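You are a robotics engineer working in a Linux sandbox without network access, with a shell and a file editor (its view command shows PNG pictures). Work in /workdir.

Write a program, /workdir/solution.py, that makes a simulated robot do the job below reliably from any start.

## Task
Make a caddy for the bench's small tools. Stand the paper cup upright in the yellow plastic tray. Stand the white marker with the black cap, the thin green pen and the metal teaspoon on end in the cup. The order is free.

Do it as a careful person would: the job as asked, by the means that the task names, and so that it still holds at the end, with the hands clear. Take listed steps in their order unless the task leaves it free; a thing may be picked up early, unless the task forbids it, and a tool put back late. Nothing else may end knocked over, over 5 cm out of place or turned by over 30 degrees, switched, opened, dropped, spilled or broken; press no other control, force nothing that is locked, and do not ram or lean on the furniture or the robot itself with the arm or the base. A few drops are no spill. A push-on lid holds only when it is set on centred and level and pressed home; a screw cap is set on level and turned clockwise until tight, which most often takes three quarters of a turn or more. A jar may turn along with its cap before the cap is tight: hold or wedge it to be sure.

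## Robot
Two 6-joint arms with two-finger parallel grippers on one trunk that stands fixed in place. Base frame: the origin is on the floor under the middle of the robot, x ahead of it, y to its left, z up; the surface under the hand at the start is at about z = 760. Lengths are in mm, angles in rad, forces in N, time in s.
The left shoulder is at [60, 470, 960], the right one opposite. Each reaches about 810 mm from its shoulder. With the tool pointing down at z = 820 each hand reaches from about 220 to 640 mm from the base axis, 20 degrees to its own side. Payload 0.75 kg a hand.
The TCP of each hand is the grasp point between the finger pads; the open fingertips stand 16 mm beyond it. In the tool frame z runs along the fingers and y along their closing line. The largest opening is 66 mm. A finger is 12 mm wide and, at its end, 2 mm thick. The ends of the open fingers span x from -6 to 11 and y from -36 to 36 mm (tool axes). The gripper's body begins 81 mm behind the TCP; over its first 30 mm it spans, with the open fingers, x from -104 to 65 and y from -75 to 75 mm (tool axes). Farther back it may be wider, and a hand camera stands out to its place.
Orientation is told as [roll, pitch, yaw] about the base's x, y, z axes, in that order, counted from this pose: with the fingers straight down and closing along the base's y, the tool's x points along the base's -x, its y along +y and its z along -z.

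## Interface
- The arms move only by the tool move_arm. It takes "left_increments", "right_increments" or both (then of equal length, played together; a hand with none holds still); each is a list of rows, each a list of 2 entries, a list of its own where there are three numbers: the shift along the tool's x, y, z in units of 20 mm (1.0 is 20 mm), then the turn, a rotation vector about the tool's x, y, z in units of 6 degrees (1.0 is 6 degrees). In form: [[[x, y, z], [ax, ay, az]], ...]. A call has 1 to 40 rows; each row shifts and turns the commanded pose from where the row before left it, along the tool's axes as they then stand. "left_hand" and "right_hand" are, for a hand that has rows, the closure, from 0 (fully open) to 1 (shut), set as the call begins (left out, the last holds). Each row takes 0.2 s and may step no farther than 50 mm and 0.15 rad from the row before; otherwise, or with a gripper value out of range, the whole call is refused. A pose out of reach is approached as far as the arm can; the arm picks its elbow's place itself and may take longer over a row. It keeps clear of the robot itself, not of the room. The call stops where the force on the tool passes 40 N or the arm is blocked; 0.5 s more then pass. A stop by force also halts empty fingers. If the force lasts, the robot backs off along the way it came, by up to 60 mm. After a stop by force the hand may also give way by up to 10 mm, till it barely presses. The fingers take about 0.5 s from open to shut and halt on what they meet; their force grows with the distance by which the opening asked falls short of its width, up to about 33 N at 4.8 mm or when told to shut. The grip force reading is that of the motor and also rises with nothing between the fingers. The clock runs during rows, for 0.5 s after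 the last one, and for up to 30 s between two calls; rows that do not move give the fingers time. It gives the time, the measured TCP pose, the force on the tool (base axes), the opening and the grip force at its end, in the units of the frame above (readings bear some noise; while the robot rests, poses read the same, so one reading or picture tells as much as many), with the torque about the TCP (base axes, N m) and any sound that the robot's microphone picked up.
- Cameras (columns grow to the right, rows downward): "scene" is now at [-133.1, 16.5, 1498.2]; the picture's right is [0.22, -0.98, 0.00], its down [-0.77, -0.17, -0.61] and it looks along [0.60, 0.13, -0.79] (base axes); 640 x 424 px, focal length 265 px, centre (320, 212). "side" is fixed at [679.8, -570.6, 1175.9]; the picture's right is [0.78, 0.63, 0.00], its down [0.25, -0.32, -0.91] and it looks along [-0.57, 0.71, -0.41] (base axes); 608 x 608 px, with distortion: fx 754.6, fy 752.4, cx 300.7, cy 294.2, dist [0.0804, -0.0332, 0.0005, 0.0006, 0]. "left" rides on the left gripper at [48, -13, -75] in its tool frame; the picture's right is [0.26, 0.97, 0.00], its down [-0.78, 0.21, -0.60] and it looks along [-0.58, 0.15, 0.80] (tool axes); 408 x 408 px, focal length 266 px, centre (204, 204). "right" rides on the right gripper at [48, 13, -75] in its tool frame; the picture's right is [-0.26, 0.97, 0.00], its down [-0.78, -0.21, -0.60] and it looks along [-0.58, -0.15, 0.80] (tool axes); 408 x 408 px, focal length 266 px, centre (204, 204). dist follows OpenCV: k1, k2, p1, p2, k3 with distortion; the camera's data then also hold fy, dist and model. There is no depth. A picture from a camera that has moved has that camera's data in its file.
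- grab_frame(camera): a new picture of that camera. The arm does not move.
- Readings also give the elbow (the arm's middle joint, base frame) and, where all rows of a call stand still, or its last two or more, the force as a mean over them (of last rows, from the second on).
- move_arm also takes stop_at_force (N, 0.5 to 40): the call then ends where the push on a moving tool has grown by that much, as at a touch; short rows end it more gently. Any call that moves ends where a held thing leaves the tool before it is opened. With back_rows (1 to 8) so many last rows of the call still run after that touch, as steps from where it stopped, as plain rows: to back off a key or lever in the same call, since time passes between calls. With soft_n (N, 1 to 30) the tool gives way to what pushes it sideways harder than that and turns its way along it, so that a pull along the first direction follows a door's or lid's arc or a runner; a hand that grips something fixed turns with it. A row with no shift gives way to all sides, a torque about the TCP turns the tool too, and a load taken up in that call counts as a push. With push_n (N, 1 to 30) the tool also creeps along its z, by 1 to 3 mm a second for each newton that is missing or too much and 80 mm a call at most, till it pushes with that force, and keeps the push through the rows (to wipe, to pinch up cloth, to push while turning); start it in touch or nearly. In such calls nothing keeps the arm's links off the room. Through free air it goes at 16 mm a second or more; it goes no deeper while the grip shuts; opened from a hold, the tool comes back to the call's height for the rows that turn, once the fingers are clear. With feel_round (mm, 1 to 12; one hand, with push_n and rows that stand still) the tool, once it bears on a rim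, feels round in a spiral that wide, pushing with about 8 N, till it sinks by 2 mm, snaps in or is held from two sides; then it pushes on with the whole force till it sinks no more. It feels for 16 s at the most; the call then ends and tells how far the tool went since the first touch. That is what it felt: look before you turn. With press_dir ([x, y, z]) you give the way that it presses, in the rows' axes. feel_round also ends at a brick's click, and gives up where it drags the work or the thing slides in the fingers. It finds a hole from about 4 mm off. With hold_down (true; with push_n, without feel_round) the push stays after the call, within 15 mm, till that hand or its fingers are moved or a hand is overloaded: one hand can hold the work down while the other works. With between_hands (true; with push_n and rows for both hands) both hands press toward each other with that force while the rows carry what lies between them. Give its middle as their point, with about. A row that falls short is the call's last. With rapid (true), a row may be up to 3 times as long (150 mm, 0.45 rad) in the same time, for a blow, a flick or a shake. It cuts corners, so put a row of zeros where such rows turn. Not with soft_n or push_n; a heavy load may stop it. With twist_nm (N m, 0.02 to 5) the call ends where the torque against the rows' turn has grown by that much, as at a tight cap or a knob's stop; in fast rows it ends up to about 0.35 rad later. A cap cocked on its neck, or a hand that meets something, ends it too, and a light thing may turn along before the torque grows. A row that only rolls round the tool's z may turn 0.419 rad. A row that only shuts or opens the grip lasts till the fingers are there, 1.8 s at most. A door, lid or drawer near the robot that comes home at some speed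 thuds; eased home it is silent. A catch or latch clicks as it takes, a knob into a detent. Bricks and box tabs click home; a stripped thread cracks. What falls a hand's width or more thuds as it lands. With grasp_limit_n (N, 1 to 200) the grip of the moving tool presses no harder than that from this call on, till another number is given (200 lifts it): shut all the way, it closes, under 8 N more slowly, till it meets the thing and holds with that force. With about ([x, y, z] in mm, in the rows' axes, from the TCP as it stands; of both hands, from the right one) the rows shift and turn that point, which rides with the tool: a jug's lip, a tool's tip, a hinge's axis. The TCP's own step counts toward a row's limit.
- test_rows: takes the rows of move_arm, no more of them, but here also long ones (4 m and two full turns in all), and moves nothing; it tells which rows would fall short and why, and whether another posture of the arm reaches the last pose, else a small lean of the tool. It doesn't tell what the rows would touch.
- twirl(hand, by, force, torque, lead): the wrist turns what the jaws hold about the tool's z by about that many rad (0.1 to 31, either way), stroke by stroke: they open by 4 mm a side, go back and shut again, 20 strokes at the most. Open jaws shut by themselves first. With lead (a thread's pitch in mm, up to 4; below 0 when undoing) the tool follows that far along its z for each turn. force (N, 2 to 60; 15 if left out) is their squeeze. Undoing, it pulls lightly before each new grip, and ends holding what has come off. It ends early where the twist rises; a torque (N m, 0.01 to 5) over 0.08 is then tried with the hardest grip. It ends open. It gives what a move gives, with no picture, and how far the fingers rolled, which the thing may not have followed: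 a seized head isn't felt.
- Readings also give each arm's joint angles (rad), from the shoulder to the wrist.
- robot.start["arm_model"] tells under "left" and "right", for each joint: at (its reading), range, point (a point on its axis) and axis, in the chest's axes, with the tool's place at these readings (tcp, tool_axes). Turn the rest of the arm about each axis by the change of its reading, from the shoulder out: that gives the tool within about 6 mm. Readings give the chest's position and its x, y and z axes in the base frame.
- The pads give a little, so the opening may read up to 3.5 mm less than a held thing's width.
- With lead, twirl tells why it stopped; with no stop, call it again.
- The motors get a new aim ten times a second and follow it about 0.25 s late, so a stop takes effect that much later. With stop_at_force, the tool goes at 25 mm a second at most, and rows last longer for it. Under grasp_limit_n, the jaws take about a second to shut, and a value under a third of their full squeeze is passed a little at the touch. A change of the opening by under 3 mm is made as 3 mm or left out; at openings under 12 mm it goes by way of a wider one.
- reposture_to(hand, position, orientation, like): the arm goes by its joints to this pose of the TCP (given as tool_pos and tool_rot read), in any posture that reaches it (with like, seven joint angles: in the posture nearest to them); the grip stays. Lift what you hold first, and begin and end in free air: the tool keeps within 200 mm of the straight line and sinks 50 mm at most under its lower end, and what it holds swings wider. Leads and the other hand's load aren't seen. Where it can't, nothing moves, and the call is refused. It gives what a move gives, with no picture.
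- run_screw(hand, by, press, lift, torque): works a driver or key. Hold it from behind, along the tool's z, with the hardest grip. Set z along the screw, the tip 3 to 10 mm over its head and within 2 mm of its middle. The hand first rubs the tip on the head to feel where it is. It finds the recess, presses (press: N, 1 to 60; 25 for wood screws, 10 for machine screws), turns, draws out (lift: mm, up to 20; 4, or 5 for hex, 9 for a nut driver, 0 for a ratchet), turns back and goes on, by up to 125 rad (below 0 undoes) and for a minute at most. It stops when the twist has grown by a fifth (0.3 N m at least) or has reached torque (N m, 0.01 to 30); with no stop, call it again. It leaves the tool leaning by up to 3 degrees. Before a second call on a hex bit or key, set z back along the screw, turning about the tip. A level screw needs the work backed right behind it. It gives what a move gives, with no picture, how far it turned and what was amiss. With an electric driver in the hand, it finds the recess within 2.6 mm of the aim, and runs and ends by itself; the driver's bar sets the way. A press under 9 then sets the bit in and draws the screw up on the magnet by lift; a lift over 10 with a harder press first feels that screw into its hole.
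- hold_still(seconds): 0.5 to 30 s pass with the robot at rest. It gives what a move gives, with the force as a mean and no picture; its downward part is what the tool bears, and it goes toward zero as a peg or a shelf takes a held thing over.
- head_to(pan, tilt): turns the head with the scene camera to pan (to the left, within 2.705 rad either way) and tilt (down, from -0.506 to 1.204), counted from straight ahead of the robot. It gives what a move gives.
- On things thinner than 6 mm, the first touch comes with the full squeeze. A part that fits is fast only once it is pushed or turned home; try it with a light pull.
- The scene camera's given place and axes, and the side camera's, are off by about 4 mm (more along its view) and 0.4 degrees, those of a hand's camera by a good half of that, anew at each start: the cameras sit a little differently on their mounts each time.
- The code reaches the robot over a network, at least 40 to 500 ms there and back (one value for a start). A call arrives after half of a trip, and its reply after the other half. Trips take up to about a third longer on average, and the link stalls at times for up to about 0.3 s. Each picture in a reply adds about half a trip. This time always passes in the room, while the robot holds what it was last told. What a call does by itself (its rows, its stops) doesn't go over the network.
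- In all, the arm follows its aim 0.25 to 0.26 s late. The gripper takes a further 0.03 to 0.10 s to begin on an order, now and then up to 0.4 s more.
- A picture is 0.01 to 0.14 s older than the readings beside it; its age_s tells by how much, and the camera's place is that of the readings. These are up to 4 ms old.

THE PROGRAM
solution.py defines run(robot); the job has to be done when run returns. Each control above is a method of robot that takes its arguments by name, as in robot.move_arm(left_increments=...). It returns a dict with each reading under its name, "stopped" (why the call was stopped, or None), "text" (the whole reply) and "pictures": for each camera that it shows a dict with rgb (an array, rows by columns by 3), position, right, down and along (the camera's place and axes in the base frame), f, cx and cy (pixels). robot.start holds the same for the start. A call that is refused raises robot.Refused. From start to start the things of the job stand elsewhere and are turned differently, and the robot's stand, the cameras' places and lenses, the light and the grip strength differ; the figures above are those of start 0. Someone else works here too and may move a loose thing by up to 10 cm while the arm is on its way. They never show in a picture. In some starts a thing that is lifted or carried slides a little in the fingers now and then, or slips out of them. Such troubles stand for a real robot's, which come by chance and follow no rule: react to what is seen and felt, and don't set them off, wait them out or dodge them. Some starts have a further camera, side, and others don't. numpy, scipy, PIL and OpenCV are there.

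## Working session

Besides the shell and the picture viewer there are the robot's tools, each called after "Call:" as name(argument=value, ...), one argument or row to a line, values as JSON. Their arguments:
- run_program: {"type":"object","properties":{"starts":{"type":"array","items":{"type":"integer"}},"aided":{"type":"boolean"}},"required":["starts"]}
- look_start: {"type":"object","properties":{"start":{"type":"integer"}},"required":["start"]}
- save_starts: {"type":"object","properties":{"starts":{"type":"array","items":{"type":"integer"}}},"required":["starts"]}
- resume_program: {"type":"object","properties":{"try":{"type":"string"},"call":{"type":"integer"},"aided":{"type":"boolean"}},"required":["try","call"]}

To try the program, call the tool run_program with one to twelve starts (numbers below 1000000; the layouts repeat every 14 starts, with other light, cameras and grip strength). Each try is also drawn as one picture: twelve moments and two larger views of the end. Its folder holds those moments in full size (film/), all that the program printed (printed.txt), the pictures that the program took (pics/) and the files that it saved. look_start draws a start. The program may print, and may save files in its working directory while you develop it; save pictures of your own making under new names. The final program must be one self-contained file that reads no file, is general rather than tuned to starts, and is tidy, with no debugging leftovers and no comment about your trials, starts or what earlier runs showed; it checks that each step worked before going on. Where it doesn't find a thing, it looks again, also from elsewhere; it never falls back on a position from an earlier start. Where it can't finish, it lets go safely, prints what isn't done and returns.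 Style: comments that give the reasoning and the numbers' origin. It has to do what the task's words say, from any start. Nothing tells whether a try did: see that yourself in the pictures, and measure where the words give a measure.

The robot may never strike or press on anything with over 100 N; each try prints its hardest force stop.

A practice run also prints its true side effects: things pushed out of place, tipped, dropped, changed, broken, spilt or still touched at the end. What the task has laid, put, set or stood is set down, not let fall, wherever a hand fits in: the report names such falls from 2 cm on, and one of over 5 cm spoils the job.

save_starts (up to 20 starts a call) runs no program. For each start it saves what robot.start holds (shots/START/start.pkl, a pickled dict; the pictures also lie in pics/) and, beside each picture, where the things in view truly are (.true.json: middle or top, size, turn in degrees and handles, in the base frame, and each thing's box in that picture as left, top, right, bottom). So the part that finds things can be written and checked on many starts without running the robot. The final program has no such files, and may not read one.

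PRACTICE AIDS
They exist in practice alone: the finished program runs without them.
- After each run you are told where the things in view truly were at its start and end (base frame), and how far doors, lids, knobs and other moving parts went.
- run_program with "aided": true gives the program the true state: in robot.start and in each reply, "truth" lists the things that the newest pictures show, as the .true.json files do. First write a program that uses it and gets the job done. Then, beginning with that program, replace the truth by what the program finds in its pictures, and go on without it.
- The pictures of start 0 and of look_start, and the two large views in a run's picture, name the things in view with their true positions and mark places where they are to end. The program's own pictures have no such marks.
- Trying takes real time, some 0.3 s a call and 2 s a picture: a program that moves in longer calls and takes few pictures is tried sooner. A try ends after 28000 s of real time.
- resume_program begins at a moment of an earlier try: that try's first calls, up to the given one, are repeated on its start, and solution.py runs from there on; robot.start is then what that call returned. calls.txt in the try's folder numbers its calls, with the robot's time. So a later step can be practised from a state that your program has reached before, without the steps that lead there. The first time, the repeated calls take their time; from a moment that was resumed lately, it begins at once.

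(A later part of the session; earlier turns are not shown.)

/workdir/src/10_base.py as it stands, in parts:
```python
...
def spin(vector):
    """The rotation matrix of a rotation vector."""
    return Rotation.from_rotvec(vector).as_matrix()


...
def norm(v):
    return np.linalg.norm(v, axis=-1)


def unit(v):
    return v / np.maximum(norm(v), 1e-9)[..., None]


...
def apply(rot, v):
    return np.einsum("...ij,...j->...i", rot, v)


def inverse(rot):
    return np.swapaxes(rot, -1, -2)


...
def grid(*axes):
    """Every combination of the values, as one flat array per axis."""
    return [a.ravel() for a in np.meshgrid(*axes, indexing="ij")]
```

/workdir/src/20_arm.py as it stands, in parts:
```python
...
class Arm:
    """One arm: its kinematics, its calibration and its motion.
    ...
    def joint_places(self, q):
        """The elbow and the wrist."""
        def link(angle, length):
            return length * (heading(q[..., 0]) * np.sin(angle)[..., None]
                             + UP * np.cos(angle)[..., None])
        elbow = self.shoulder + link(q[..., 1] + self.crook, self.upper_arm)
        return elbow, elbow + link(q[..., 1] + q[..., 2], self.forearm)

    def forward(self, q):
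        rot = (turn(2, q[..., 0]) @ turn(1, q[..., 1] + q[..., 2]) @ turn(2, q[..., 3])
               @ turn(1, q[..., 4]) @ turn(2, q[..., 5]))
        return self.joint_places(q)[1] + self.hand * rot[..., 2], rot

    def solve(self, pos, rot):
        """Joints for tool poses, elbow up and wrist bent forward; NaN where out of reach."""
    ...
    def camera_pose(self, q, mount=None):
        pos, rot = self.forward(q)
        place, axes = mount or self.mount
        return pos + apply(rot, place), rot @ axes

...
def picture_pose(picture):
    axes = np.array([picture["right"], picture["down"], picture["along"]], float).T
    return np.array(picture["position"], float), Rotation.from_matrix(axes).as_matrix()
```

Call:
run_program(
  starts=[1,2,3,4,5,6,7,8,9,11,12,13],
  aided=true,
)

```text
start 1: the program ran to its end; ended at 97 s after 67 calls; force stops 0; side effects: none; picture: runs/007_start1/film.png
truly, at the start (base frame, mm): paper cup middle [410.0, 0.0, 816.0], turned 43.0 degrees; tester tray top [398.0, 226.0, 764.0], turned 176.0 degrees; marker pen middle [483.0, 399.0, 769.0], turned -87.0 degrees; paper cup top [410.0, 0.0, 765.0], turned 43.0 degrees; pen middle [352.0, 403.0, 765.0], turned 132.0 degrees; teaspoon middle [291.0, -23.0, 767.0], turned 106.0 degrees; tray for opened packs middle [398.0, 226.0, 777.0], turned 176.0 degrees; tasting dish middle [570.0, 250.0, 775.0], turned -90.0 degrees; sponge middle [570.0, 30.0, 776.0]; stock card middle [570.0, 440.0, 760.0], turned -87.0 degrees; tasting dish middle [570.0, 150.0, 775.0], turned -90.0 degrees; ink pad middle [700.0, 370.0, 768.0], turned -90.0 degrees; microfibre cloth middle [579.0, -199.0, 773.0], its own corners [[589.0, -130.0, 763.0], [658.0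, -226.0, 774.0], [585.0, -313.0, 778.0], [465.0, -152.0, 763.0]], 56% lying open; rubber stamp middle [700.0, 505.0, 799.0], turned -90.0 degrees
truly, at the end (base frame, mm): paper cup middle [410.0, 0.0, 816.0], turned 43.0 degrees; tester tray top [398.0, 226.0, 764.0], turned 176.0 degrees; marker pen middle [483.0, 399.0, 769.0], turned -87.0 degrees; paper cup top [410.0, 0.0, 765.0], turned 43.0 degrees; pen middle [352.0, 403.0, 765.0], turned 132.0 degrees; teaspoon middle [291.0, -23.0, 767.0], turned 106.0 degrees
truly, parts that move: clear key slides from 0 (shut) to 3 (open) mm: -0 at the start, -0 to -0 on the way, -0 at the end; print key slides from 0 (shut) to 3 (open) mm: -0 at the start, -0 to -0 on the way, -0 at the end; relish carton front flap turns from 0 (shut) to 150 (open) degrees: -0 at the start, -0 to -0 on the way, -0 at the end; check scale tare button slides from 0 (shut) to 2 (open) mm: -0 at the start, -0 to -0 on the way, -0 at the end; relish carton left flap turns from 0 (shut) to 150 (open) degrees: -0 at the start, -0 to -0 on the way, -0 at the end; spray bottle trigger turns from 0 (shut) to 20 (open) degrees: -0 at the start, -0 to -0 on the way, -0 at the end; relish carton right flap turns from 0 (shut) to 150 (open) degrees: -0 at the start, -0 to -0 on the way, -0 at the end

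start 2: the program ran to its end; ended at 91 s after 73 calls; force stops 0; side effects: none; picture: runs/007_start2/film.png
truly, at the start (base frame, mm): paper cup middle [542.0, -178.0, 816.0], turned -156.0 degrees; tester tray top [515.0, -10.0, 764.0], turned -15.0 degrees; marker pen middle [497.0, 215.0, 769.0], turned -122.0 degrees; paper cup top [542.0, -178.0, 765.0], turned -156.0 degrees; pen middle [360.0, 140.0, 765.0], turned -84.0 degrees; teaspoon middle [396.0, -220.0, 767.0], turned 145.0 degrees; tray for opened packs middle [515.0, -10.0, 777.0], turned -15.0 degrees; sponge middle [670.0, -170.0, 776.0]; tasting dish middle [670.0, -50.0, 775.0], turned -90.0 degrees; tasting dish middle [670.0, 50.0, 775.0], turned -90.0 degrees; stock card middle [670.0, 240.0, 760.0], turned -87.0 degrees
truly, at the end (base frame, mm): paper cup middle [542.0, -178.0, 816.0], turned -156.0 degrees; tester tray top [515.0, -10.0, 764.0], turned -15.0 degrees; marker pen middle [497.0, 215.0, 769.0], turned -122.0 degrees; paper cup top [542.0, -178.0, 765.0], turned -156.0 degrees; pen middle [360.0, 140.0, 765.0], turned -84.0 degrees; teaspoon middle [396.0, -220.0, 767.0], turned 145.0 degrees
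truly, parts that move: clear key slides from 0 (shut) to 3 (open) mm: -0 at the start, -0 to -0 on the way, -0 at the end; power switch slides from 0 (shut) to 10 (open) mm: 10 at the start, 10 to 10 on the way, 10 at the end; print key slides from 0 (shut) to 3 (open) mm: -0 at the start, -0 to -0 on the way, -0 at the end; spray bottle trigger turns from 0 (shut) to 20 (open) degrees: -0 at the start, -0 to -0 on the way, -0 at the end; relish carton front flap turns from 0 (shut) to 150 (open) degrees: -0 at the start, -0 to -0 on the way, -0 at the end

start 3: the program ran to its end; ended at 88 s after 61 calls; force stops 0; side effects: none; picture: runs/007_start3/film.png
truly, at the start (base frame, mm): paper cup middle [433.0, -62.0, 816.0], turned -100.0 degrees; tester tray top [391.0, 161.0, 764.0], turned -111.0 degrees; marker pen middle [468.0, 424.0, 769.0], turned -145.0 degrees; paper cup top [433.0, -62.0, 765.0], turned -100.0 degrees; pen middle [349.0, 411.0, 765.0], turned -120.0 degrees; teaspoon middle [353.0, -11.0, 767.0], turned 89.0 degrees; tray for opened packs middle [391.0, 161.0, 777.0], turned -111.0 degrees; sponge middle [570.0, 30.0, 776.0]; microfibre cloth middle [579.0, -199.0, 773.0], its own corners [[589.0, -130.0, 763.0], [658.0, -226.0, 774.0], [585.0, -313.0, 778.0], [465.0, -152.0, 763.0]], 56% lying open; tasting dish middle [570.0, 150.0, 775.0], turned -90.0 degrees; stock card middle [570.0, 440.0, 760.0], turned -87.0 degrees; tasting dish middle [570.0, 250.0, 775.0], turned -90.0 degrees; ink pad middle [700.0, 370.0, 768.0], turned -90.0 degrees; rubber stamp middle [700.0, 505.0, 799.0], turned -90.0 degrees
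truly, at the end (base frame, mm): paper cup middle [433.0, -62.0, 816.0], turned -100.0 degrees; tester tray top [391.0, 161.0, 764.0], turned -111.0 degrees; marker pen middle [468.0, 424.0, 769.0], turned -145.0 degrees; paper cup top [433.0, -62.0, 765.0], turned -100.0 degrees; pen middle [349.0, 411.0, 765.0], turned -120.0 degrees; teaspoon middle [353.0, -11.0, 767.0], turned 89.0 degrees
truly, parts that move: check scale tare button slides from 0 (shut) to 2 (open) mm: -0 at the start, -0 to -0 on the way, -0 at the end; relish carton front flap turns from 0 (shut) to 150 (open) degrees: -0 at the start, -0 to -0 on the way, -0 at the end; clear key slides from 0 (shut) to 3 (open) mm: -0 at the start, -0 to -0 on the way, -0 at the end; relish carton right flap turns from 0 (shut) to 150 (open) degrees: -0 at the start, -0 to -0 on the way, -0 at the end; spray bottle trigger turns from 0 (shut) to 20 (open) degrees: -0 at the start, -0 to -0 on the way, -0 at the end

start 4: the program ran to its end; ended at 107 s after 73 calls; force stops 0; side effects: none; picture: runs/007_start4/film.png
truly, at the start (base frame, mm): paper cup middle [399.0, -114.0, 816.0], turned 162.0 degrees; tester tray top [360.0, 42.0, 764.0], turned -89.0 degrees; marker pen middle [414.0, 191.0, 769.0], turned -72.0 degrees; paper cup top [399.0, -114.0, 765.0], turned 162.0 degrees; pen middle [326.0, 297.0, 765.0], turned -175.0 degrees; teaspoon middle [320.0, -212.0, 767.0], turned 9.0 degrees; tray for opened packs middle [360.0, 42.0, 777.0], turned -89.0 degrees; sponge middle [520.0, -120.0, 776.0]; tasting dish middle [520.0, 0.0, 775.0], turned -90.0 degrees; microfibre cloth middle [529.0, -349.0, 773.0], its own corners [[539.0, -280.0, 763.0], [608.0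, -376.0, 774.0], [535.0, -463.0, 778.0], [415.0, -302.0, 763.0]], 56% lying open; tasting dish middle [520.0, 100.0, 775.0], turned -90.0 degrees; stock card middle [520.0, 290.0, 760.0], turned -87.0 degrees
truly, at the end (base frame, mm): paper cup middle [399.0, -114.0, 816.0], turned 162.0 degrees; tester tray top [360.0, 42.0, 764.0], turned -89.0 degrees; marker pen middle [414.0, 191.0, 769.0], turned -72.0 degrees; paper cup top [399.0, -114.0, 765.0], turned 162.0 degrees; pen middle [326.0, 297.0, 765.0], turned -175.0 degrees; teaspoon middle [320.0, -212.0, 767.0], turned 9.0 degrees; mint dip lid middle [537.0, 842.0, 858.0], turned -58.0 degrees; mint dip jar middle [537.0, 842.0, 814.0], turned -58.0 degrees
truly, parts that move: check scale tare button slides from 0 (shut) to 2 (open) mm: -0 at the start, -0 to -0 on the way, -0 at the end; clear key slides from 0 (shut) to 3 (open) mm: -0 at the start, -0 to -0 on the way, -0 at the end; relish carton front flap turns from 0 (shut) to 150 (open) degrees: -0 at the start, -0 to -0 on the way, -0 at the end; relish carton left flap turns from 0 (shut) to 150 (open) degrees: -0 at the start, -0 to -0 on the way, -0 at the end; relish carton back flap turns from 0 (shut) to 150 (open) degrees: -0 at the start, -0 to -0 on the way, -0 at the end

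start 5: the program ran to its end; ended at 104 s after 75 calls; force stops 0; side effects: none; picture: runs/007_start5/film.png
truly, at the start (base frame, mm): paper cup middle [426.0, 26.0, 816.0], turned 7.0 degrees; tester tray top [401.0, 179.0, 764.0], turned 78.0 degrees; marker pen middle [451.0, 326.0, 769.0], turned -2.0 degrees; paper cup top [426.0, 26.0, 765.0], turned 7.0 degrees; pen middle [319.0, 455.0, 765.0], turned 139.0 degrees; teaspoon middle [295.0, -56.0, 767.0], turned 101.0 degrees; stock card middle [570.0, 440.0, 760.0], turned -87.0 degrees; tasting dish middle [570.0, 250.0, 775.0], turned -90.0 degrees; tray for opened packs middle [401.0, 179.0, 777.0], turned 78.0 degrees; ink pad middle [700.0, 370.0, 768.0], turned -90.0 degrees; rubber stamp middle [700.0, 505.0, 799.0], turned -90.0 degrees; tasting dish middle [570.0, 150.0, 775.0], turned -90.0 degrees; sponge middle [570.0, 30.0, 776.0]; microfibre cloth middle [579.0, -199.0, 773.0], its own corners [[589.0, -130.0, 763.0], [658.0, -226.0, 774.0], [585.0, -313.0, 778.0], [465.0, -152.0, 763.0]], 56% lying open
truly, at the end (base frame, mm): paper cup middle [426.0, 26.0, 816.0], turned 7.0 degrees; tester tray top [401.0, 179.0, 764.0], turned 78.0 degrees; marker pen middle [451.0, 326.0, 769.0], turned -2.0 degrees; paper cup top [426.0, 26.0, 765.0], turned 7.0 degrees; pen middle [319.0, 455.0, 765.0], turned 139.0 degrees; teaspoon middle [295.0, -56.0, 767.0], turned 101.0 degrees
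truly, parts that move: check scale tare button slides from 0 (shut) to 2 (open) mm: -0 at the start, -0 to -0 on the way, -0 at the end; relish carton left flap turns from 0 (shut) to 150 (open) degrees: -0 at the start, -0 to -0 on the way, -0 at the end; relish carton front flap turns from 0 (shut) to 150 (open) degrees: -0 at the start, -0 to -0 on the way, -0 at the end; spray bottle trigger turns from 0 (shut) to 20 (open) degrees: -0 at the start, -0 to -0 on the way, -0 at the end; relish carton right flap turns from 0 (shut) to 150 (open) degrees: -0 at the start, -0 to -0 on the way, -0 at the end

start 6: the program ran to its end; ended at 95 s after 71 calls; force stops 0; side effects: none; picture: runs/007_start6/film.png
truly, at the start (base frame, mm): paper cup middle [437.0, 69.0, 816.0], turned -82.0 degrees; tester tray top [430.0, 200.0, 764.0], turned -90.0 degrees; marker pen middle [418.0, 433.0, 769.0], turned -114.0 degrees; paper cup top [437.0, 69.0, 765.0], turned -82.0 degrees; pen middle [385.0, 288.0, 765.0], turned -174.0 degrees; teaspoon middle [313.0, -93.0, 767.0], turned -3.0 degrees; tray for opened packs middle [430.0, 200.0, 777.0], turned -90.0 degrees; tasting dish middle [570.0, 250.0, 775.0], turned -90.0 degrees; sponge middle [570.0, 30.0, 776.0]; stock card middle [570.0, 440.0, 760.0], turned -87.0 degrees; tasting dish middle [570.0, 150.0, 775.0], turned -90.0 degrees; microfibre cloth middle [579.0, -199.0, 773.0], its own corners [[589.0, -130.0, 763.0], [658.0, -226.0, 774.0], [585.0, -313.0, 778.0], [465.0, -152.0, 763.0]], 56% lying open; ink pad middle [700.0, 370.0, 768.0], turned -90.0 degrees; rubber stamp middle [700.0, 505.0, 799.0], turned -90.0 degrees
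truly, at the end (base frame, mm): paper cup middle [437.0, 69.0, 816.0], turned -82.0 degrees; tester tray top [430.0, 200.0, 764.0], turned -90.0 degrees; marker pen middle [418.0, 433.0, 769.0], turned -114.0 degrees; paper cup top [437.0, 69.0, 765.0], turned -82.0 degrees; pen middle [385.0, 288.0, 765.0], turned -174.0 degrees; teaspoon middle [313.0, -93.0, 767.0], turned -3.0 degrees
truly, parts that move: check scale tare button slides from 0 (shut) to 2 (open) mm: -0 at the start, -0 to -0 on the way, -0 at the end; clear key slides from 0 (shut) to 3 (open) mm: -0 at the start, -0 to -0 on the way, -0 at the end; print key slides from 0 (shut) to 3 (open) mm: -0 at the start, -0 to -0 on the way, -0 at the end; relish carton front flap turns from 0 (shut) to 150 (open) degrees: -0 at the start, -0 to -0 on the way, -0 at the end; relish carton left flap turns from 0 (shut) to 150 (open) degrees: -0 at the start, -0 to -0 on the way, -0 at the end; spray bottle trigger turns from 0 (shut) to 20 (open) degrees: -0 at the start, -0 to -0 on the way, -0 at the end; relish carton right flap turns from 0 (shut) to 150 (open) degrees: -0 at the start, -0 to -0 on the way, -0 at the end

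start 7: the program ran to its end; ended at 161 s after 102 calls; force stops 0; side effects: none; picture: runs/007_start7/film.png
truly, at the start (base frame, mm): paper cup middle [351.0, 117.0, 816.0], turned 97.0 degrees; tester tray top [380.0, 250.0, 764.0], turned -90.0 degrees; marker pen middle [319.0, 468.0, 769.0], turned -4.0 degrees; paper cup top [351.0, 117.0, 765.0], turned 97.0 degrees; pen middle [353.0, 521.0, 765.0], turned 6.0 degrees; teaspoon middle [245.0, 82.0, 767.0], turned -115.0 degrees; sponge middle [520.0, 80.0, 776.0]; stock card middle [520.0, 490.0, 760.0], turned -87.0 degrees; tray for opened packs middle [380.0, 250.0, 777.0], turned -90.0 degrees; tasting dish middle [520.0, 300.0, 775.0], turned -90.0 degrees; tasting dish middle [520.0, 200.0, 775.0], turned -90.0 degrees; microfibre cloth middle [529.0, -149.0, 773.0], its own corners [[539.0, -80.0, 763.0], [608.0, -176.0, 774.0], [535.0, -263.0, 778.0], [415.0, -102.0, 763.0]], 56% lying open; ink pad middle [650.0, 420.0, 768.0], turned -90.0 degrees; rubber stamp middle [650.0, 555.0, 799.0], turned -90.0 degrees
truly, at the end (base frame, mm): paper cup middle [351.0, 117.0, 816.0], turned 97.0 degrees; tester tray top [380.0, 250.0, 764.0], turned -90.0 degrees; marker pen middle [319.0, 468.0, 769.0], turned -4.0 degrees; paper cup top [351.0, 117.0, 765.0], turned 97.0 degrees; pen middle [353.0, 521.0, 765.0], turned 6.0 degrees; teaspoon middle [245.0, 82.0, 767.0], turned -115.0 degrees
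truly, parts that move: check scale tare button slides from 0 (shut) to 2 (open) mm: -0 at the start, -0 to -0 on the way, -0 at the end; relish carton front flap turns from 0 (shut) to 150 (open) degrees: -0 at the start, -0 to -0 on the way, -0 at the end; clear key slides from 0 (shut) to 3 (open) mm: -0 at the start, -0 to -0 on the way, -0 at the end; relish carton back flap turns from 0 (shut) to 150 (open) degrees: -0 at the start, -0 to -0 on the way, -0 at the end; relish carton left flap turns from 0 (shut) to 150 (open) degrees: -0 at the start, -0 to -0 on the way, -0 at the end; relish carton right flap turns from 0 (shut) to 150 (open) degrees: -0 at the start, -0 to -0 on the way, -0 at the end; spray bottle trigger turns from 0 (shut) to 20 (open) degrees: -0 at the start, -0 to -0 on the way, -0 at the end

start 8: the program ran to its end; ended at 123 s after 78 calls; force stops 0; side effects: none; picture: runs/007_start8/film.png
truly, at the start (base frame, mm): paper cup middle [445.0, 16.0, 816.0], turned -92.0 degrees; tester tray top [415.0, 204.0, 764.0], turned 116.0 degrees; marker pen middle [455.0, 382.0, 769.0], turned -158.0 degrees; paper cup top [445.0, 16.0, 765.0], turned -92.0 degrees; pen middle [414.0, 316.0, 765.0], turned -177.0 degrees; teaspoon middle [310.0, 46.0, 767.0], turned 8.0 degrees; sponge middle [570.0, 30.0, 776.0]; tray for opened packs middle [415.0, 204.0, 777.0], turned 116.0 degrees; tasting dish middle [570.0, 150.0, 775.0], turned -90.0 degrees; stock card middle [570.0, 440.0, 760.0], turned -87.0 degrees; microfibre cloth middle [579.0, -199.0, 773.0], its own corners [[589.0, -130.0, 763.0], [658.0, -226.0, 774.0], [585.0, -313.0, 778.0], [465.0, -152.0, 763.0]], 56% lying open; tasting dish middle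 [570.0, 250.0, 775.0], turned -90.0 degrees; ink pad middle [700.0, 370.0, 768.0], turned -90.0 degrees; rubber stamp middle [700.0, 505.0, 799.0], turned -90.0 degrees
truly, at the end (base frame, mm): paper cup middle [445.0, 16.0, 816.0], turned -92.0 degrees; tester tray top [415.0, 204.0, 764.0], turned 116.0 degrees; marker pen middle [455.0, 382.0, 769.0], turned -158.0 degrees; paper cup top [445.0, 16.0, 765.0], turned -92.0 degrees; pen middle [414.0, 316.0, 765.0], turned -177.0 degrees; teaspoon middle [310.0, 46.0, 767.0], turned 8.0 degrees
truly, parts that move: check scale tare button slides from 0 (shut) to 2 (open) mm: -0 at the start, -0 to -0 on the way, -0 at the end; clear key slides from 0 (shut) to 3 (open) mm: -0 at the start, -0 to -0 on the way, -0 at the end; relish carton front flap turns from 0 (shut) to 150 (open) degrees: -0 at the start, -0 to -0 on the way, -0 at the end; relish carton left flap turns from 0 (shut) to 150 (open) degrees: -0 at the start, -0 to -0 on the way, -0 at the end; spray bottle trigger turns from 0 (shut) to 20 (open) degrees: -0 at the start, -0 to -0 on the way, -0 at the end; relish carton right flap turns from 0 (shut) to 150 (open) degrees: -0 at the start, -0 to -0 on the way, -0 at the end

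start 9: the program ran to its end; ended at 135 s after 101 calls; force stops 0; side effects: none; picture: runs/007_start9/film.png
truly, at the start (base frame, mm): paper cup middle [425.0, -35.0, 816.0], turned 15.0 degrees; tester tray top [394.0, 223.0, 764.0], turned -110.0 degrees; marker pen middle [396.0, 412.0, 769.0], turned 3.0 degrees; paper cup top [425.0, -35.0, 765.0], turned 15.0 degrees; pen middle [334.0, 479.0, 765.0], turned 18.0 degrees; teaspoon middle [290.0, -1.0, 767.0], turned 116.0 degrees; sponge middle [570.0, 30.0, 776.0]; tray for opened packs middle [394.0, 223.0, 777.0], turned -110.0 degrees; tasting dish middle [570.0, 150.0, 775.0], turned -90.0 degrees; microfibre cloth middle [579.0, -199.0, 773.0], its own corners [[589.0, -130.0, 763.0], [658.0, -226.0, 774.0], [585.0, -313.0, 778.0], [465.0, -152.0, 763.0]], 56% lying open; tasting dish middle [570.0, 250.0, 775.0], turned -90.0 degrees; stock card middle [570.0, 440.0, 760.0], turned -87.0 degrees
truly, at the end (base frame, mm): paper cup middle [425.0, -35.0, 816.0], turned 15.0 degrees; tester tray top [394.0, 223.0, 764.0], turned -110.0 degrees; marker pen middle [396.0, 412.0, 769.0], turned 3.0 degrees; paper cup top [425.0, -35.0, 765.0], turned 15.0 degrees; pen middle [334.0, 479.0, 765.0], turned 18.0 degrees; teaspoon middle [290.0, -1.0, 767.0], turned 116.0 degrees
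truly, parts that move: clear key slides from 0 (shut) to 3 (open) mm: -0 at the start, -0 to -0 on the way, -0 at the end; relish carton front flap turns from 0 (shut) to 150 (open) degrees: -0 at the start, -0 to -0 on the way, -0 at the end; print key slides from 0 (shut) to 3 (open) mm: -0 at the start, -0 to -0 on the way, -0 at the end; check scale tare button slides from 0 (shut) to 2 (open) mm: -0 at the start, -0 to -0 on the way, -0 at the end; relish carton left flap turns from 0 (shut) to 150 (open) degrees: -0 at the start, -0 to -0 on the way, -0 at the end; spray bottle trigger turns from 0 (shut) to 20 (open) degrees: -0 at the start, -0 to -0 on the way, -0 at the end; relish carton right flap turns from 0 (shut) to 150 (open) degrees: -0 at the start, -0 to -0 on the way, -0 at the end

start 11: the program ran to its end; ended at 88 s after 56 calls; force stops 0; side effects: none; picture: runs/007_start11/film.png
truly, at the start (base frame, mm): paper cup middle [386.0, 60.0, 816.0], turned -98.0 degrees; tester tray top [375.0, 213.0, 764.0], turned -179.0 degrees; marker pen middle [422.0, 395.0, 769.0], turned -96.0 degrees; paper cup top [386.0, 60.0, 765.0], turned -98.0 degrees; pen middle [361.0, 504.0, 765.0], turned 95.0 degrees; teaspoon middle [287.0, -32.0, 767.0], turned -83.0 degrees; tray for opened packs middle [375.0, 213.0, 777.0], turned -179.0 degrees; sponge middle [520.0, 80.0, 776.0]; tasting dish middle [520.0, 200.0, 775.0], turned -90.0 degrees; stock card middle [520.0, 490.0, 760.0], turned -87.0 degrees; tasting dish middle [520.0, 300.0, 775.0], turned -90.0 degrees; microfibre cloth middle [529.0, -149.0, 773.0], its own corners [[539.0, -80.0, 763.0], [608.0, -176.0, 774.0], [535.0, -263.0, 778.0], [415.0, -102.0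, 763.0]], 56% lying open; ink pad middle [650.0, 420.0, 768.0], turned -90.0 degrees; rubber stamp middle [650.0, 555.0, 799.0], turned -90.0 degrees
truly, at the end (base frame, mm): paper cup middle [386.0, 60.0, 816.0], turned -98.0 degrees; tester tray top [375.0, 213.0, 764.0], turned -179.0 degrees; marker pen middle [422.0, 395.0, 769.0], turned -96.0 degrees; paper cup top [386.0, 60.0, 765.0], turned -98.0 degrees; pen middle [361.0, 504.0, 765.0], turned 95.0 degrees; teaspoon middle [287.0, -32.0, 767.0], turned -83.0 degrees
truly, parts that move: check scale tare button slides from 0 (shut) to 2 (open) mm: -0 at the start, -0 to -0 on the way, -0 at the end; relish carton front flap turns from 0 (shut) to 150 (open) degrees: -0 at the start, -0 to -0 on the way, -0 at the end; relish carton back flap turns from 0 (shut) to 150 (open) degrees: -0 at the start, -0 to -0 on the way, -0 at the end; spray bottle trigger turns from 0 (shut) to 20 (open) degrees: -0 at the start, -0 to -0 on the way, -0 at the end; relish carton right flap turns from 0 (shut) to 150 (open) degrees: -0 at the start, -0 to -0 on the way, -0 at the end

start 12: the program ran to its end; ended at 93 s after 74 calls; force stops 0; side effects: none; picture: runs/007_start12/film.png
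truly, at the start (base frame, mm): paper cup middle [272.0, -92.0, 816.0], turned -89.0 degrees; tester tray top [329.0, 45.0, 764.0], turned -93.0 degrees; marker pen middle [428.0, 252.0, 769.0], turned -79.0 degrees; paper cup top [272.0, -92.0, 765.0], turned -89.0 degrees; pen middle [343.0, 191.0, 765.0], turned -97.0 degrees; teaspoon middle [325.0, -199.0, 767.0], turned 152.0 degrees; sponge middle [520.0, -120.0, 776.0]; tray for opened packs middle [329.0, 45.0, 777.0], turned -93.0 degrees; tasting dish middle [520.0, 0.0, 775.0], turned -90.0 degrees; microfibre cloth middle [529.0, -349.0, 773.0], its own corners [[539.0, -280.0, 763.0], [608.0, -376.0, 774.0], [535.0, -463.0, 778.0], [415.0, -302.0, 763.0]], 56% lying open; stock card middle [520.0, 290.0, 760.0], turned -87.0 degrees; tasting dish middle [520.0, 100.0, 775.0], turned -90.0 degrees; ink pad middle [650.0, 220.0, 768.0], turned -90.0 degrees; rubber stamp middle [650.0, 355.0, 799.0], turned -90.0 degrees; relish carton front flap middle [772.0, -85.0, 909.0], turned to -0.0 degrees (shut 0.0, open 150.0)
truly, at the end (base frame, mm): paper cup middle [272.0, -92.0, 816.0], turned -89.0 degrees; tester tray top [329.0, 45.0, 764.0], turned -93.0 degrees; marker pen middle [428.0, 252.0, 769.0], turned -79.0 degrees; paper cup top [272.0, -92.0, 765.0], turned -89.0 degrees; pen middle [343.0, 191.0, 765.0], turned -97.0 degrees; teaspoon middle [325.0, -199.0, 767.0], turned 152.0 degrees; mint dip lid middle [537.0, 842.0, 858.0], turned -58.0 degrees; mint dip jar middle [537.0, 842.0, 814.0], turned -58.0 degrees
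truly, parts that move: relish carton front flap turns from 0 (shut) to 150 (open) degrees: -0 at the start, -0 to -0 on the way, -0 at the end; check scale tare button slides from 0 (shut) to 2 (open) mm: -0 at the start, -0 to -0 on the way, -0 at the end; relish carton left flap turns from 0 (shut) to 150 (open) degrees: -0 at the start, -0 to -0 on the way, -0 at the end; clear key slides from 0 (shut) to 3 (open) mm: -0 at the start, -0 to -0 on the way, -0 at the end; spray bottle trigger turns from 0 (shut) to 20 (open) degrees: -0 at the start, -0 to -0 on the way, -0 at the end; relish carton back flap turns from 0 (shut) to 150 (open) degrees: -0 at the start, -0 to -0 on the way, -0 at the end

start 13: the program ran to its end; ended at 99 s after 77 calls; force stops 0; side effects: none; picture: runs/007_start13/film.png
truly, at the start (base frame, mm): paper cup middle [441.0, -196.0, 816.0], turned 34.0 degrees; tester tray top [430.0, 0.0, 764.0], turned -90.0 degrees; marker pen middle [498.0, 182.0, 769.0], turned 90.0 degrees; paper cup top [441.0, -196.0, 765.0], turned 34.0 degrees; pen middle [312.0, 232.0, 765.0], turned 27.0 degrees; teaspoon middle [304.0, -67.0, 767.0], turned 81.0 degrees; tray for opened packs middle [430.0, 0.0, 777.0], turned -90.0 degrees; stock card middle [570.0, 240.0, 760.0], turned -87.0 degrees; tasting dish middle [570.0, 50.0, 775.0], turned -90.0 degrees; sponge middle [570.0, -170.0, 776.0]; tasting dish middle [570.0, -50.0, 775.0], turned -90.0 degrees; ink pad middle [700.0, 170.0, 768.0], turned -90.0 degrees; rubber stamp middle [700.0, 305.0, 799.0], turned -90.0 degrees; microfibre cloth middle [579.0, -399.0, 773.0], its own corners [[589.0, -330.0, 763.0], [658.0, -426.0, 774.0], [585.0, -513.0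, 778.0], [465.0, -352.0, 763.0]], 56% lying open
truly, at the end (base frame, mm): paper cup middle [441.0, -196.0, 816.0], turned 34.0 degrees; tester tray top [430.0, 0.0, 764.0], turned -90.0 degrees; marker pen middle [498.0, 182.0, 769.0], turned 90.0 degrees; paper cup top [441.0, -196.0, 765.0], turned 34.0 degrees; pen middle [312.0, 232.0, 765.0], turned 27.0 degrees; teaspoon middle [304.0, -67.0, 767.0], turned 81.0 degrees
truly, parts that move: clear key slides from 0 (shut) to 3 (open) mm: -0 at the start, -0 to -0 on the way, -0 at the end; print key slides from 0 (shut) to 3 (open) mm: -0 at the start, -0 to -0 on the way, -0 at the end; power switch slides from 0 (shut) to 10 (open) mm: 10 at the start, 10 to 10 on the way, 10 at the end; check scale tare button slides from 0 (shut) to 2 (open) mm: -0 at the start, -0 to -0 on the way, -0 at the end; relish carton front flap turns from 0 (shut) to 150 (open) degrees: -0 at the start, -0 to -0 on the way, -0 at the end; spray bottle trigger turns from 0 (shut) to 20 (open) degrees: -0 at the start, -0 to -0 on the way, -0 at the end; relish carton left flap turns from 0 (shut) to 150 (open) degrees: -0 at the start, -0 to -0 on the way, -0 at the end; relish carton back flap turns from 0 (shut) to 150 (open) degrees: -0 at the start, -0 to -0 on the way, -0 at the end
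```

```bash
cd /workdir; cat > src/30_view.py <<'EOF'


# ---------------------------------------------------------------------------- the robot's shape

# A finger's cross-sections in tool axes, measured in pictures of it: z, least x, most x and
# thickness. The fingertip's middle lies 5.5 mm to the side of the TCP.
FINGER = np.array([[16, 0, 11, 2], [-4, -8, 15, 9], [-24, -18, 22, 18], [-45, -27, 31, 24],
                   [-72, -20, 22, 24]], float)
FINGERTIP = np.array([5.5, 0.0, 16.0])
# The robot's own table: its front edge, half width and top (the shoulders are 127 mm higher).
STAND_FRONT, STAND_HALF_WIDTH, STAND_TOP = 170.0, 620.0, 833.0


def finger_points(opening, side, step):
    """Points about step mm apart along a finger's four long edges, in tool axes."""
    z = np.linspace(FINGER[0, 0], FINGER[-1, 0], int(88 / step) + 1)
    least, most, thick = (np.interp(-z, -FINGER[:, 0], FINGER[:, k]) for k in (1, 2, 3))
    return np.vstack([np.c_[x, side * (opening / 2 + y), z]
                      for x in (least, most) for y in (0 * thick, thick)])


def body_balls(arm):
    """Balls (x, y, z, radius) in tool axes that hold the gripper behind its fingers."""
    rail = [(x, y, -86, 17) for x in (-9, 11) for y in np.linspace(-62, 62, 7)]
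    housing = [(-82, 0, -113, 30), (-48, 0, -118, 20), (-10, 0, -118, 36)]
    wrist = [(0, 0, z, 36) for z in (-150, -175, -200)]
    camera = [(x, arm.mount[0][1], -81, r) for x, r in ((34, 8), (55, 13))]
    return np.array(rail + housing + wrist + camera, float)


def arm_balls(arm, q):
    """Middles and radii of balls that hold the arm but for its fingers, in the base frame."""
    pos, rot = arm.forward(q)
    elbow, wrist = (p[..., None, :] for p in arm.joint_places(q))
    body = body_balls(arm)
    share = np.linspace(0, 1, 8)[:, None]
    middles = [pos[..., None, :] + body[:, :3] @ inverse(rot), elbow + share * (wrist - elbow),
               arm.shoulder + share * (elbow - arm.shoulder)]
    return np.concatenate(middles, -2), np.r_[body[:, 3], np.full(16, 42.0)]


# ---------------------------------------------------------------------------- pictures

class View:
    """A picture, with its camera's pose and a mask of what the robot itself hides."""

    def __init__(self, picture, arms, owner=None):
        self.rgb = np.asarray(picture["rgb"], np.float32) + 1
        self.focal = picture["f"]
        self.middle = np.array([picture["cx"], picture["cy"]]) - 0.5
        self.place, self.axes = picture_pose(picture)
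        self.owner = owner
        if owner:
            # The camera's given pose is the freshest reading of the arm's motors.
            rot = self.axes @ owner.given_mount[1].T
            self.motors = owner.solve(self.place - rot @ owner.given_mount[0], rot)
            self.update_pose()
        self.hidden = self.robot_mask(arms)

    def update_pose(self):
        self.place, self.axes = self.owner.camera_pose(self.motors + self.owner.offsets)

    def project(self, points):
        """Pixels and depths of points."""
        local = (points - self.place) @ self.axes
        depth = local[..., 2]
        return local[..., :2] * self.focal / np.maximum(depth, 1)[..., None] + self.middle, depth

    def rays(self, pixels):
        flat = (pixels - self.middle) / self.focal
        return np.concatenate([flat, np.ones_like(flat[..., :1])], -1) @ self.axes.T

    def on_level(self, pixels, z):
        """Where the pixels' rays meet a level plane."""
        rays = self.rays(pixels)
        return self.place + rays * ((z - self.place[2]) / np.minimum(rays[..., 2:], -1e-3))

    def sample(self, image, points):
        """The image's values at the points' pixels, and which of the points can be seen."""
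        pixels, depth = self.project(points)
        flat = np.clip(pixels.reshape(-1, 2), -9, 9999).astype(np.float32)
        table = np.resize(flat, (len(flat) // 1024 + 1, 1024, 2))  # remap wants a table
        values = cv2.remap(image, table, None, cv2.INTER_LINEAR, borderMode=cv2.BORDER_REPLICATE)
        hidden = cv2.remap(self.hidden, table, None, cv2.INTER_NEAREST, borderValue=1)
        values = values.reshape((-1,) + image.shape[2:])[:len(flat)]
        seen = (hidden.ravel()[:len(flat)].reshape(depth.shape) == 0) & (depth > 20)
        return values.reshape(depth.shape + image.shape[2:]), seen

    def sees(self, points):
        return self.sample(self.hidden, points)[1]

    def outline(self, points):
        """A mask of the convex hull of those of the points that are before the camera."""
        mask = np.zeros(self.rgb.shape[:2], np.uint8)
        pixels, depth = self.project(points)
        if (depth > 8).sum() > 2:
            cv2.fillConvexPoly(mask, cv2.convexHull(pixels[depth > 8].round().astype(np.int32)), 1)
        return mask

    def robot_mask(self, arms):
        x, y, z = grid(np.linspace(-300, STAND_FRONT, 12),
                       np.linspace(-1, 1, 25) * STAND_HALF_WIDTH, [STAND_TOP - 50, STAND_TOP])
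        mask = self.outline(np.c_[x, y, z])
        for arm in arms:
            own = arm is self.owner
            q = self.motors + arm.offsets if own else arm.joints
            pos, rot = arm.forward(q)
            for side in (-1, 1):
                mask |= self.outline(pos + finger_points(arm.opening, side, 3) @ rot.T)
            if not own:
                middles, radii = arm_balls(arm, q)
                for pixel, depth, radius in zip(*self.project(middles), radii):
                    if depth > radius:
                        cv2.circle(mask, tuple(int(v) for v in pixel),
                                   int(radius * self.focal / depth), 1, -1)
        # A hand camera sits up to 4 mm off its given place: 12 pixels at the fingertips.
        grow = 25 if self.owner else 5
        grown = cv2.dilate(mask, cv2.getStructuringElement(cv2.MORPH_ELLIPSE, (grow, grow)))
        if not self.owner:
            return grown
        # In that margin, the fingers are told from the bench by their blackness.
        grey = cv2.GaussianBlur(self.rgb.mean(2), (0, 0), 1)
        black = (grey < 0.45 * np.percentile(grey[grown == 0], 80)).astype(np.uint8)
        black = cv2.morphologyEx(black, cv2.MORPH_OPEN, np.ones((3, 3)))
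        return cv2.dilate(black & grown | cv2.erode(mask, np.ones((9, 9))), np.ones((5, 5)))


def level_grid(middle, half, step, z):
    """A square grid of points on a level plane; rows run along x, columns along y."""
    offsets = np.arange(-half, half + step / 2, step)
    x, y = np.meshgrid(middle[0] + offsets, middle[1] + offsets, indexing="ij")
    return np.dstack([x, y, np.full_like(x, z)])
EOF
cat > src/40_calib.py <<'EOF'


# ---------------------------------------------------------------------------- calibration
# The hands lie some degrees from where they are read, as if each joint's zero were off. The
# six offsets of an arm, and its camera's seat, are those that make the rays to the same spot
# from different postures meet.

# How far off each may be: the joints (rad), the camera's place (mm) and its turn (rad).
CALIBRATION_SPREAD = np.r_[np.radians([1, 0.7, 0.7, 3, 2, 3]), [2.5] * 3, [np.radians(0.25)] * 3]


def bench_features(view, middle, bench):
    """SIFT spots in the picture as laid flat on the bench, where all views look alike."""
    plane = level_grid(middle, 480, 1.0, bench + 5)
    grey, seen = view.sample(view.rgb.mean(2), plane)
    seen = cv2.erode(seen.astype(np.uint8), np.ones((9, 9)))
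    grey = np.clip(grey * 170 / np.percentile(view.rgb, 85), 0, 255).astype(np.uint8)
    sift = cv2.SIFT_create(contrastThreshold=0.015)
    spots = list({k.pt: k for k in sift.detect(grey, seen) if k.size < 16}.values())
    if len(spots) < 10:
        return None
    for spot in spots:
        spot.angle = 0
    spots, looks = sift.compute(grey, spots)
    points = plane[0, 0] + np.array([(k.pt[1], k.pt[0], 0) for k in spots])
    return points, looks, (points - view.place) @ view.axes


def match_views(views, middle, bench):
    """Pairs of view numbers, and of rays in those cameras' axes, that show the same spot."""
    features = [bench_features(view, middle, bench) for view in views]
    pairs, rays = [np.zeros((0, 2), int)], [np.zeros((0, 2, 3))]
    for i, j in itertools.combinations(range(len(views)), 2):
        if not (features[i] and features[j]):
            continue
        (p, a, u), (q, b, v) = features[i], features[j]
        unlike = (a * a).sum(1)[:, None] + (b * b).sum(1) - 2 * a @ b.T
        unlike[norm(p[:, None, :2] - q[:, :2]) > 120] = 1e9  # farther than the errors explain
        rows, best = np.arange(len(a)), unlike.argmin(1)
        first, second = np.partition(unlike, 1, axis=1)[:, :2].T
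        sure = (first < 0.45 * second) & (first < 200 ** 2) & (unlike.argmin(0)[best] == rows)
        if sure.sum() >= 8:
            pairs.append(np.tile([i, j], (sure.sum(), 1)))
            rays.append(unit(np.stack([u[sure], v[best[sure]]], 1)))
    return np.concatenate(pairs), np.concatenate(rays)


def calibrate(arms, views, middle, bench):
    """Fit the arms' offsets; returns the matched spots in space and each arm's share of them."""
    pairs, rays = match_views(views, middle, bench)

    def adopt(x):
        for arm, part in zip(arms, x.reshape(-1, 12) * CALIBRATION_SPREAD):
            place, axes = arm.given_mount
            arm.offsets, arm.mount = part[:6], (place + part[6:9], spin(part[9:]) @ axes)
        for view in views:
            view.update_pose()
        places = np.array([view.place for view in views])[pairs]
        return places, apply(np.array([view.axes for view in views])[pairs], rays)

    def misses(x):
        """By how many pixels each pair of rays misses a common plane."""
        places, ways = adopt(x)
        base = unit(places[:, 1] - places[:, 0])
        normals = np.cross(base[:, None], ways)
        return (views[0].focal * (normals[:, 0] * ways[:, 1]).sum(1)
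                / np.sqrt((normals ** 2).sum((1, 2)) + 1e-4))

    x = np.zeros(12 * len(arms))
    # Gauss-Newton steps; wrong matches lose their say as the tolerance narrows.
    for tolerance in np.maximum(12 * 0.7 ** np.arange(16), 0.5):
        miss = misses(x)
        slope = np.array([misses(x + 1e-3 * e) - miss for e in np.eye(len(x))]).T / 1e-3
        weight = 1 / (tolerance ** 2 + miss ** 2) / 4  # a spot counts in about four pairs
        x -= np.linalg.solve(slope.T * weight @ slope + np.eye(len(x)),
                             slope.T * weight @ miss + x)
    good = abs(misses(x)) < 0.8
    places, ways = adopt(x)
    base, across = places[:, 1] - places[:, 0], np.cross(ways[:, 0], ways[:, 1])
    depth = (np.cross(base, ways[:, 1]) * across).sum(1) / np.maximum(norm(across) ** 2, 1e-9)
    spots = (places[:, 0] + ways[:, 0] * depth[:, None])[good & (norm(across) > 0.15) & (depth > 0)]
    owners = [views[k].owner for k in pairs[good].ravel()]
    return spots, [owners.count(arm) for arm in arms]
EOF
cat > dev/load.py <<'EOF'
import sys,pickle,glob,os,time,numpy as np,cv2
sys.path.insert(0,'/workdir')
def build(extra=(),out='/workdir/dev/built.py',upto='99'):
    s=''.join(open(f).read() for f in sorted(glob.glob('/workdir/src/*.py')) if os.path.basename(f)[:2]<=upto)+''.join(open(f).read() for f in extra)
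    open(out,'w').write(s)
build(); 
from built import *
np.set_printoptions(precision=1,suppress=True,linewidth=200)
class Rb: pass
def survey(run):
    D=pickle.load(open(run+'/log.pkl','rb')); r=Rb(); r.start=D['start']; A={k:Arm(r,k) for k in('left','right')}
    T={}
    for t in [D['start']['truth']]+[e['truth'] for e in D['log']]:
        for th in (t['things'] if isinstance(t,dict) else t):
            if 'centre' in th or th['name']=='tester tray': T[th['name']]=th
    return D,A,T
def mkview(e,A):
    for a in A.values(): a.reading=e['r']
    return View(e['pic'],list(A.values()),A.get(e['side']))
SURV=sorted(glob.glob('/workdir/runs/00[67]_start*'),key=lambda s:int(s.split('start')[1]))
EOF
cat > dev/t_cal.py <<'EOF'
from load import *
sub=sys.argv[1] if len(sys.argv)>1 else '0123456789'
out={}
for run in SURV:
    D,A,T=survey(run); t=time.time()
    V=[mkview(e,A) for e in D['log'] if e['side']!='scene' and e['tag'] in sub]
    spots,n=calibrate(list(A.values()),V,np.array(T['tester tray']['top']),760)
    z=spots[:,2]; h=np.histogram(z,np.arange(740,790,1.))[0]; z0=740.5+ndimage.gaussian_filter1d(h*1.,1).argmax()
    print(run[-7:],n,'z',z0,*[f"{np.degrees(a.offsets)} {a.mount[0]-a.given_mount[0]}" for a in A.values()],round(time.time()-t))
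    out[run]={k:(a.offsets,a.mount) for k,a in A.items()}
pickle.dump(out,open(f'/workdir/dev/cal_{sub}.pkl','wb'))
EOF
cd dev; python3 t_cal.py; python3 -c "
from load import *
ims=[]
for run,i in [(SURV[0],0),(SURV[7],0),(SURV[0],1),(SURV[7],15),(SURV[9],6)]:
    D,A,T=survey(run); v=mkview(D['log'][i],A); im=v.rgb[:,:,::-1].astype('uint8').copy()
    cv2.drawContours(im,cv2.findContours(v.hidden,cv2.RETR_LIST,cv2.CHAIN_APPROX_NONE)[0],-1,(0,0,255),1); ims.append(im)
top=np.hstack(ims[:2]); bot=np.hstack(ims[2:]); cv2.imwrite('../v/a.png',np.vstack([top[:,:1224],bot]))
"
```

```text
_start0 [1910, 470] z 759.5 [-0.9  0.4 -0.2  4.3  1.4  3. ] [-1.8  0.6 -0.3] [ 0.1 -0.  -0.1  1.5 -0.8 -1.7] [-0.4 -2.4  0.4] 6
_start1 [2144, 474] z 764.5 [ 0.2 -0.3 -0.5  1.3 -3.6 -3.7] [-1.6  2.   1.1] [-1.1 -0.2  0.2  2.5 -0.  -0.4] [-0.5 -2.   0.9] 6
_start2 [1520, 926] z 764.5 [-0.6 -0.  -0.3  2.7  1.5 -0.5] [ 0.8 -1.2  0. ] [ 0.2 -0.4 -0.2  0.5 -0.1  0.8] [-0.  -1.4  3.3] 6
_start3 [1692, 644] z 763.5 [-1.9 -0.2 -0.1  2.8 -4.6 -2.5] [ 1.9 -0.3 -0.2] [-0.7 -0.1 -0.3 -0.7  0.1 -2.9] [-1.9  0.2  0.6] 6
_start4 [1738, 232] z 762.5 [-0.1 -0.1  0.4  0.1  0.2 -2.5] [ 5.  -2.7 -3.8] [-1.3 -0.2  0.   4.2  0.4  0.1] [-0.1 -1.1 -1.2] 6
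_start5 [1479, 597] z 765.5 [ 0.6 -0.2 -0.1 -0.   2.3 -1.6] [ 1.7  0.3 -0.9] [-0.1  0.1 -0.5  2.6 -2.1 -0.2] [-0.1 -2.6  4.1] 6
_start6 [1523, 659] z 758.5 [ 0.6  0.4 -0.1 -3.2  0.8  6.1] [ 0.3 -1.2  0.4] [-0.6  0.1  0.1  0.7  2.2 -1.9] [ 1.3  0.5 -0.5] 6
_start7 [1627, 429] z 760.5 [ 0.1  0.2 -0.  -2.5  0.1  3.4] [-1.6  0.5  1.5] [-1.2 -0.3  0.1  2.1  2.3 -1.1] [0.  0.5 0.3] 6
_start8 [2045, 969] z 765.5 [-2.5 -0.2 -0.1  5.6 -2.8  1. ] [-1.9  2.9  1.1] [-1.2 -0.3 -0.2  2.   0.4  0.2] [-0.1 -0.7 -0.8] 7
_start9 [1038, 346] z 751.5 [ 0.   0.9  0.2 -3.4 -0.5 -0.3] [-1.8 -1.4  0.8] [-0.   0.2  0.1 -0.6 -0.7 -1.7] [-0.3 -0.2 -0.7] 6
start10 [1718, 0] z 760.5 [-0.   0.1  0.1 -0.   1.   1.8] [-2.2 -2.9  1. ] [0. 0. 0. 0. 0. 0.] [0. 0. 0.] 3
start11 [1229, 1311] z 760.5 [ 1.1  0.1  0.1 -2.2  0.3  1.7] [ 0.5 -0.7  0.4] [ 1.1  0.  -0.2 -1.7 -1.5 -0.1] [0.6 1.4 0.8] 6
start12 [1362, 228] z 768.5 [ 0.5 -0.2 -0.6 -2.7 -0.7  4.4] [-1.6 -0.5  2.5] [-1.2 -0.3 -0.4  2.7  0.1 -0.9] [-0.6  0.4  1.3] 6
start13 [1785, 235] z 760.5 [-0.1 -0.1  0.  -3.6 -1.4 -2.3] [ 1.5 -0.7 -3.1] [-0.1 -0.1  0.4 -1.9  1.9 -1.5] [-0.6  1.2 -0.4] 7
```

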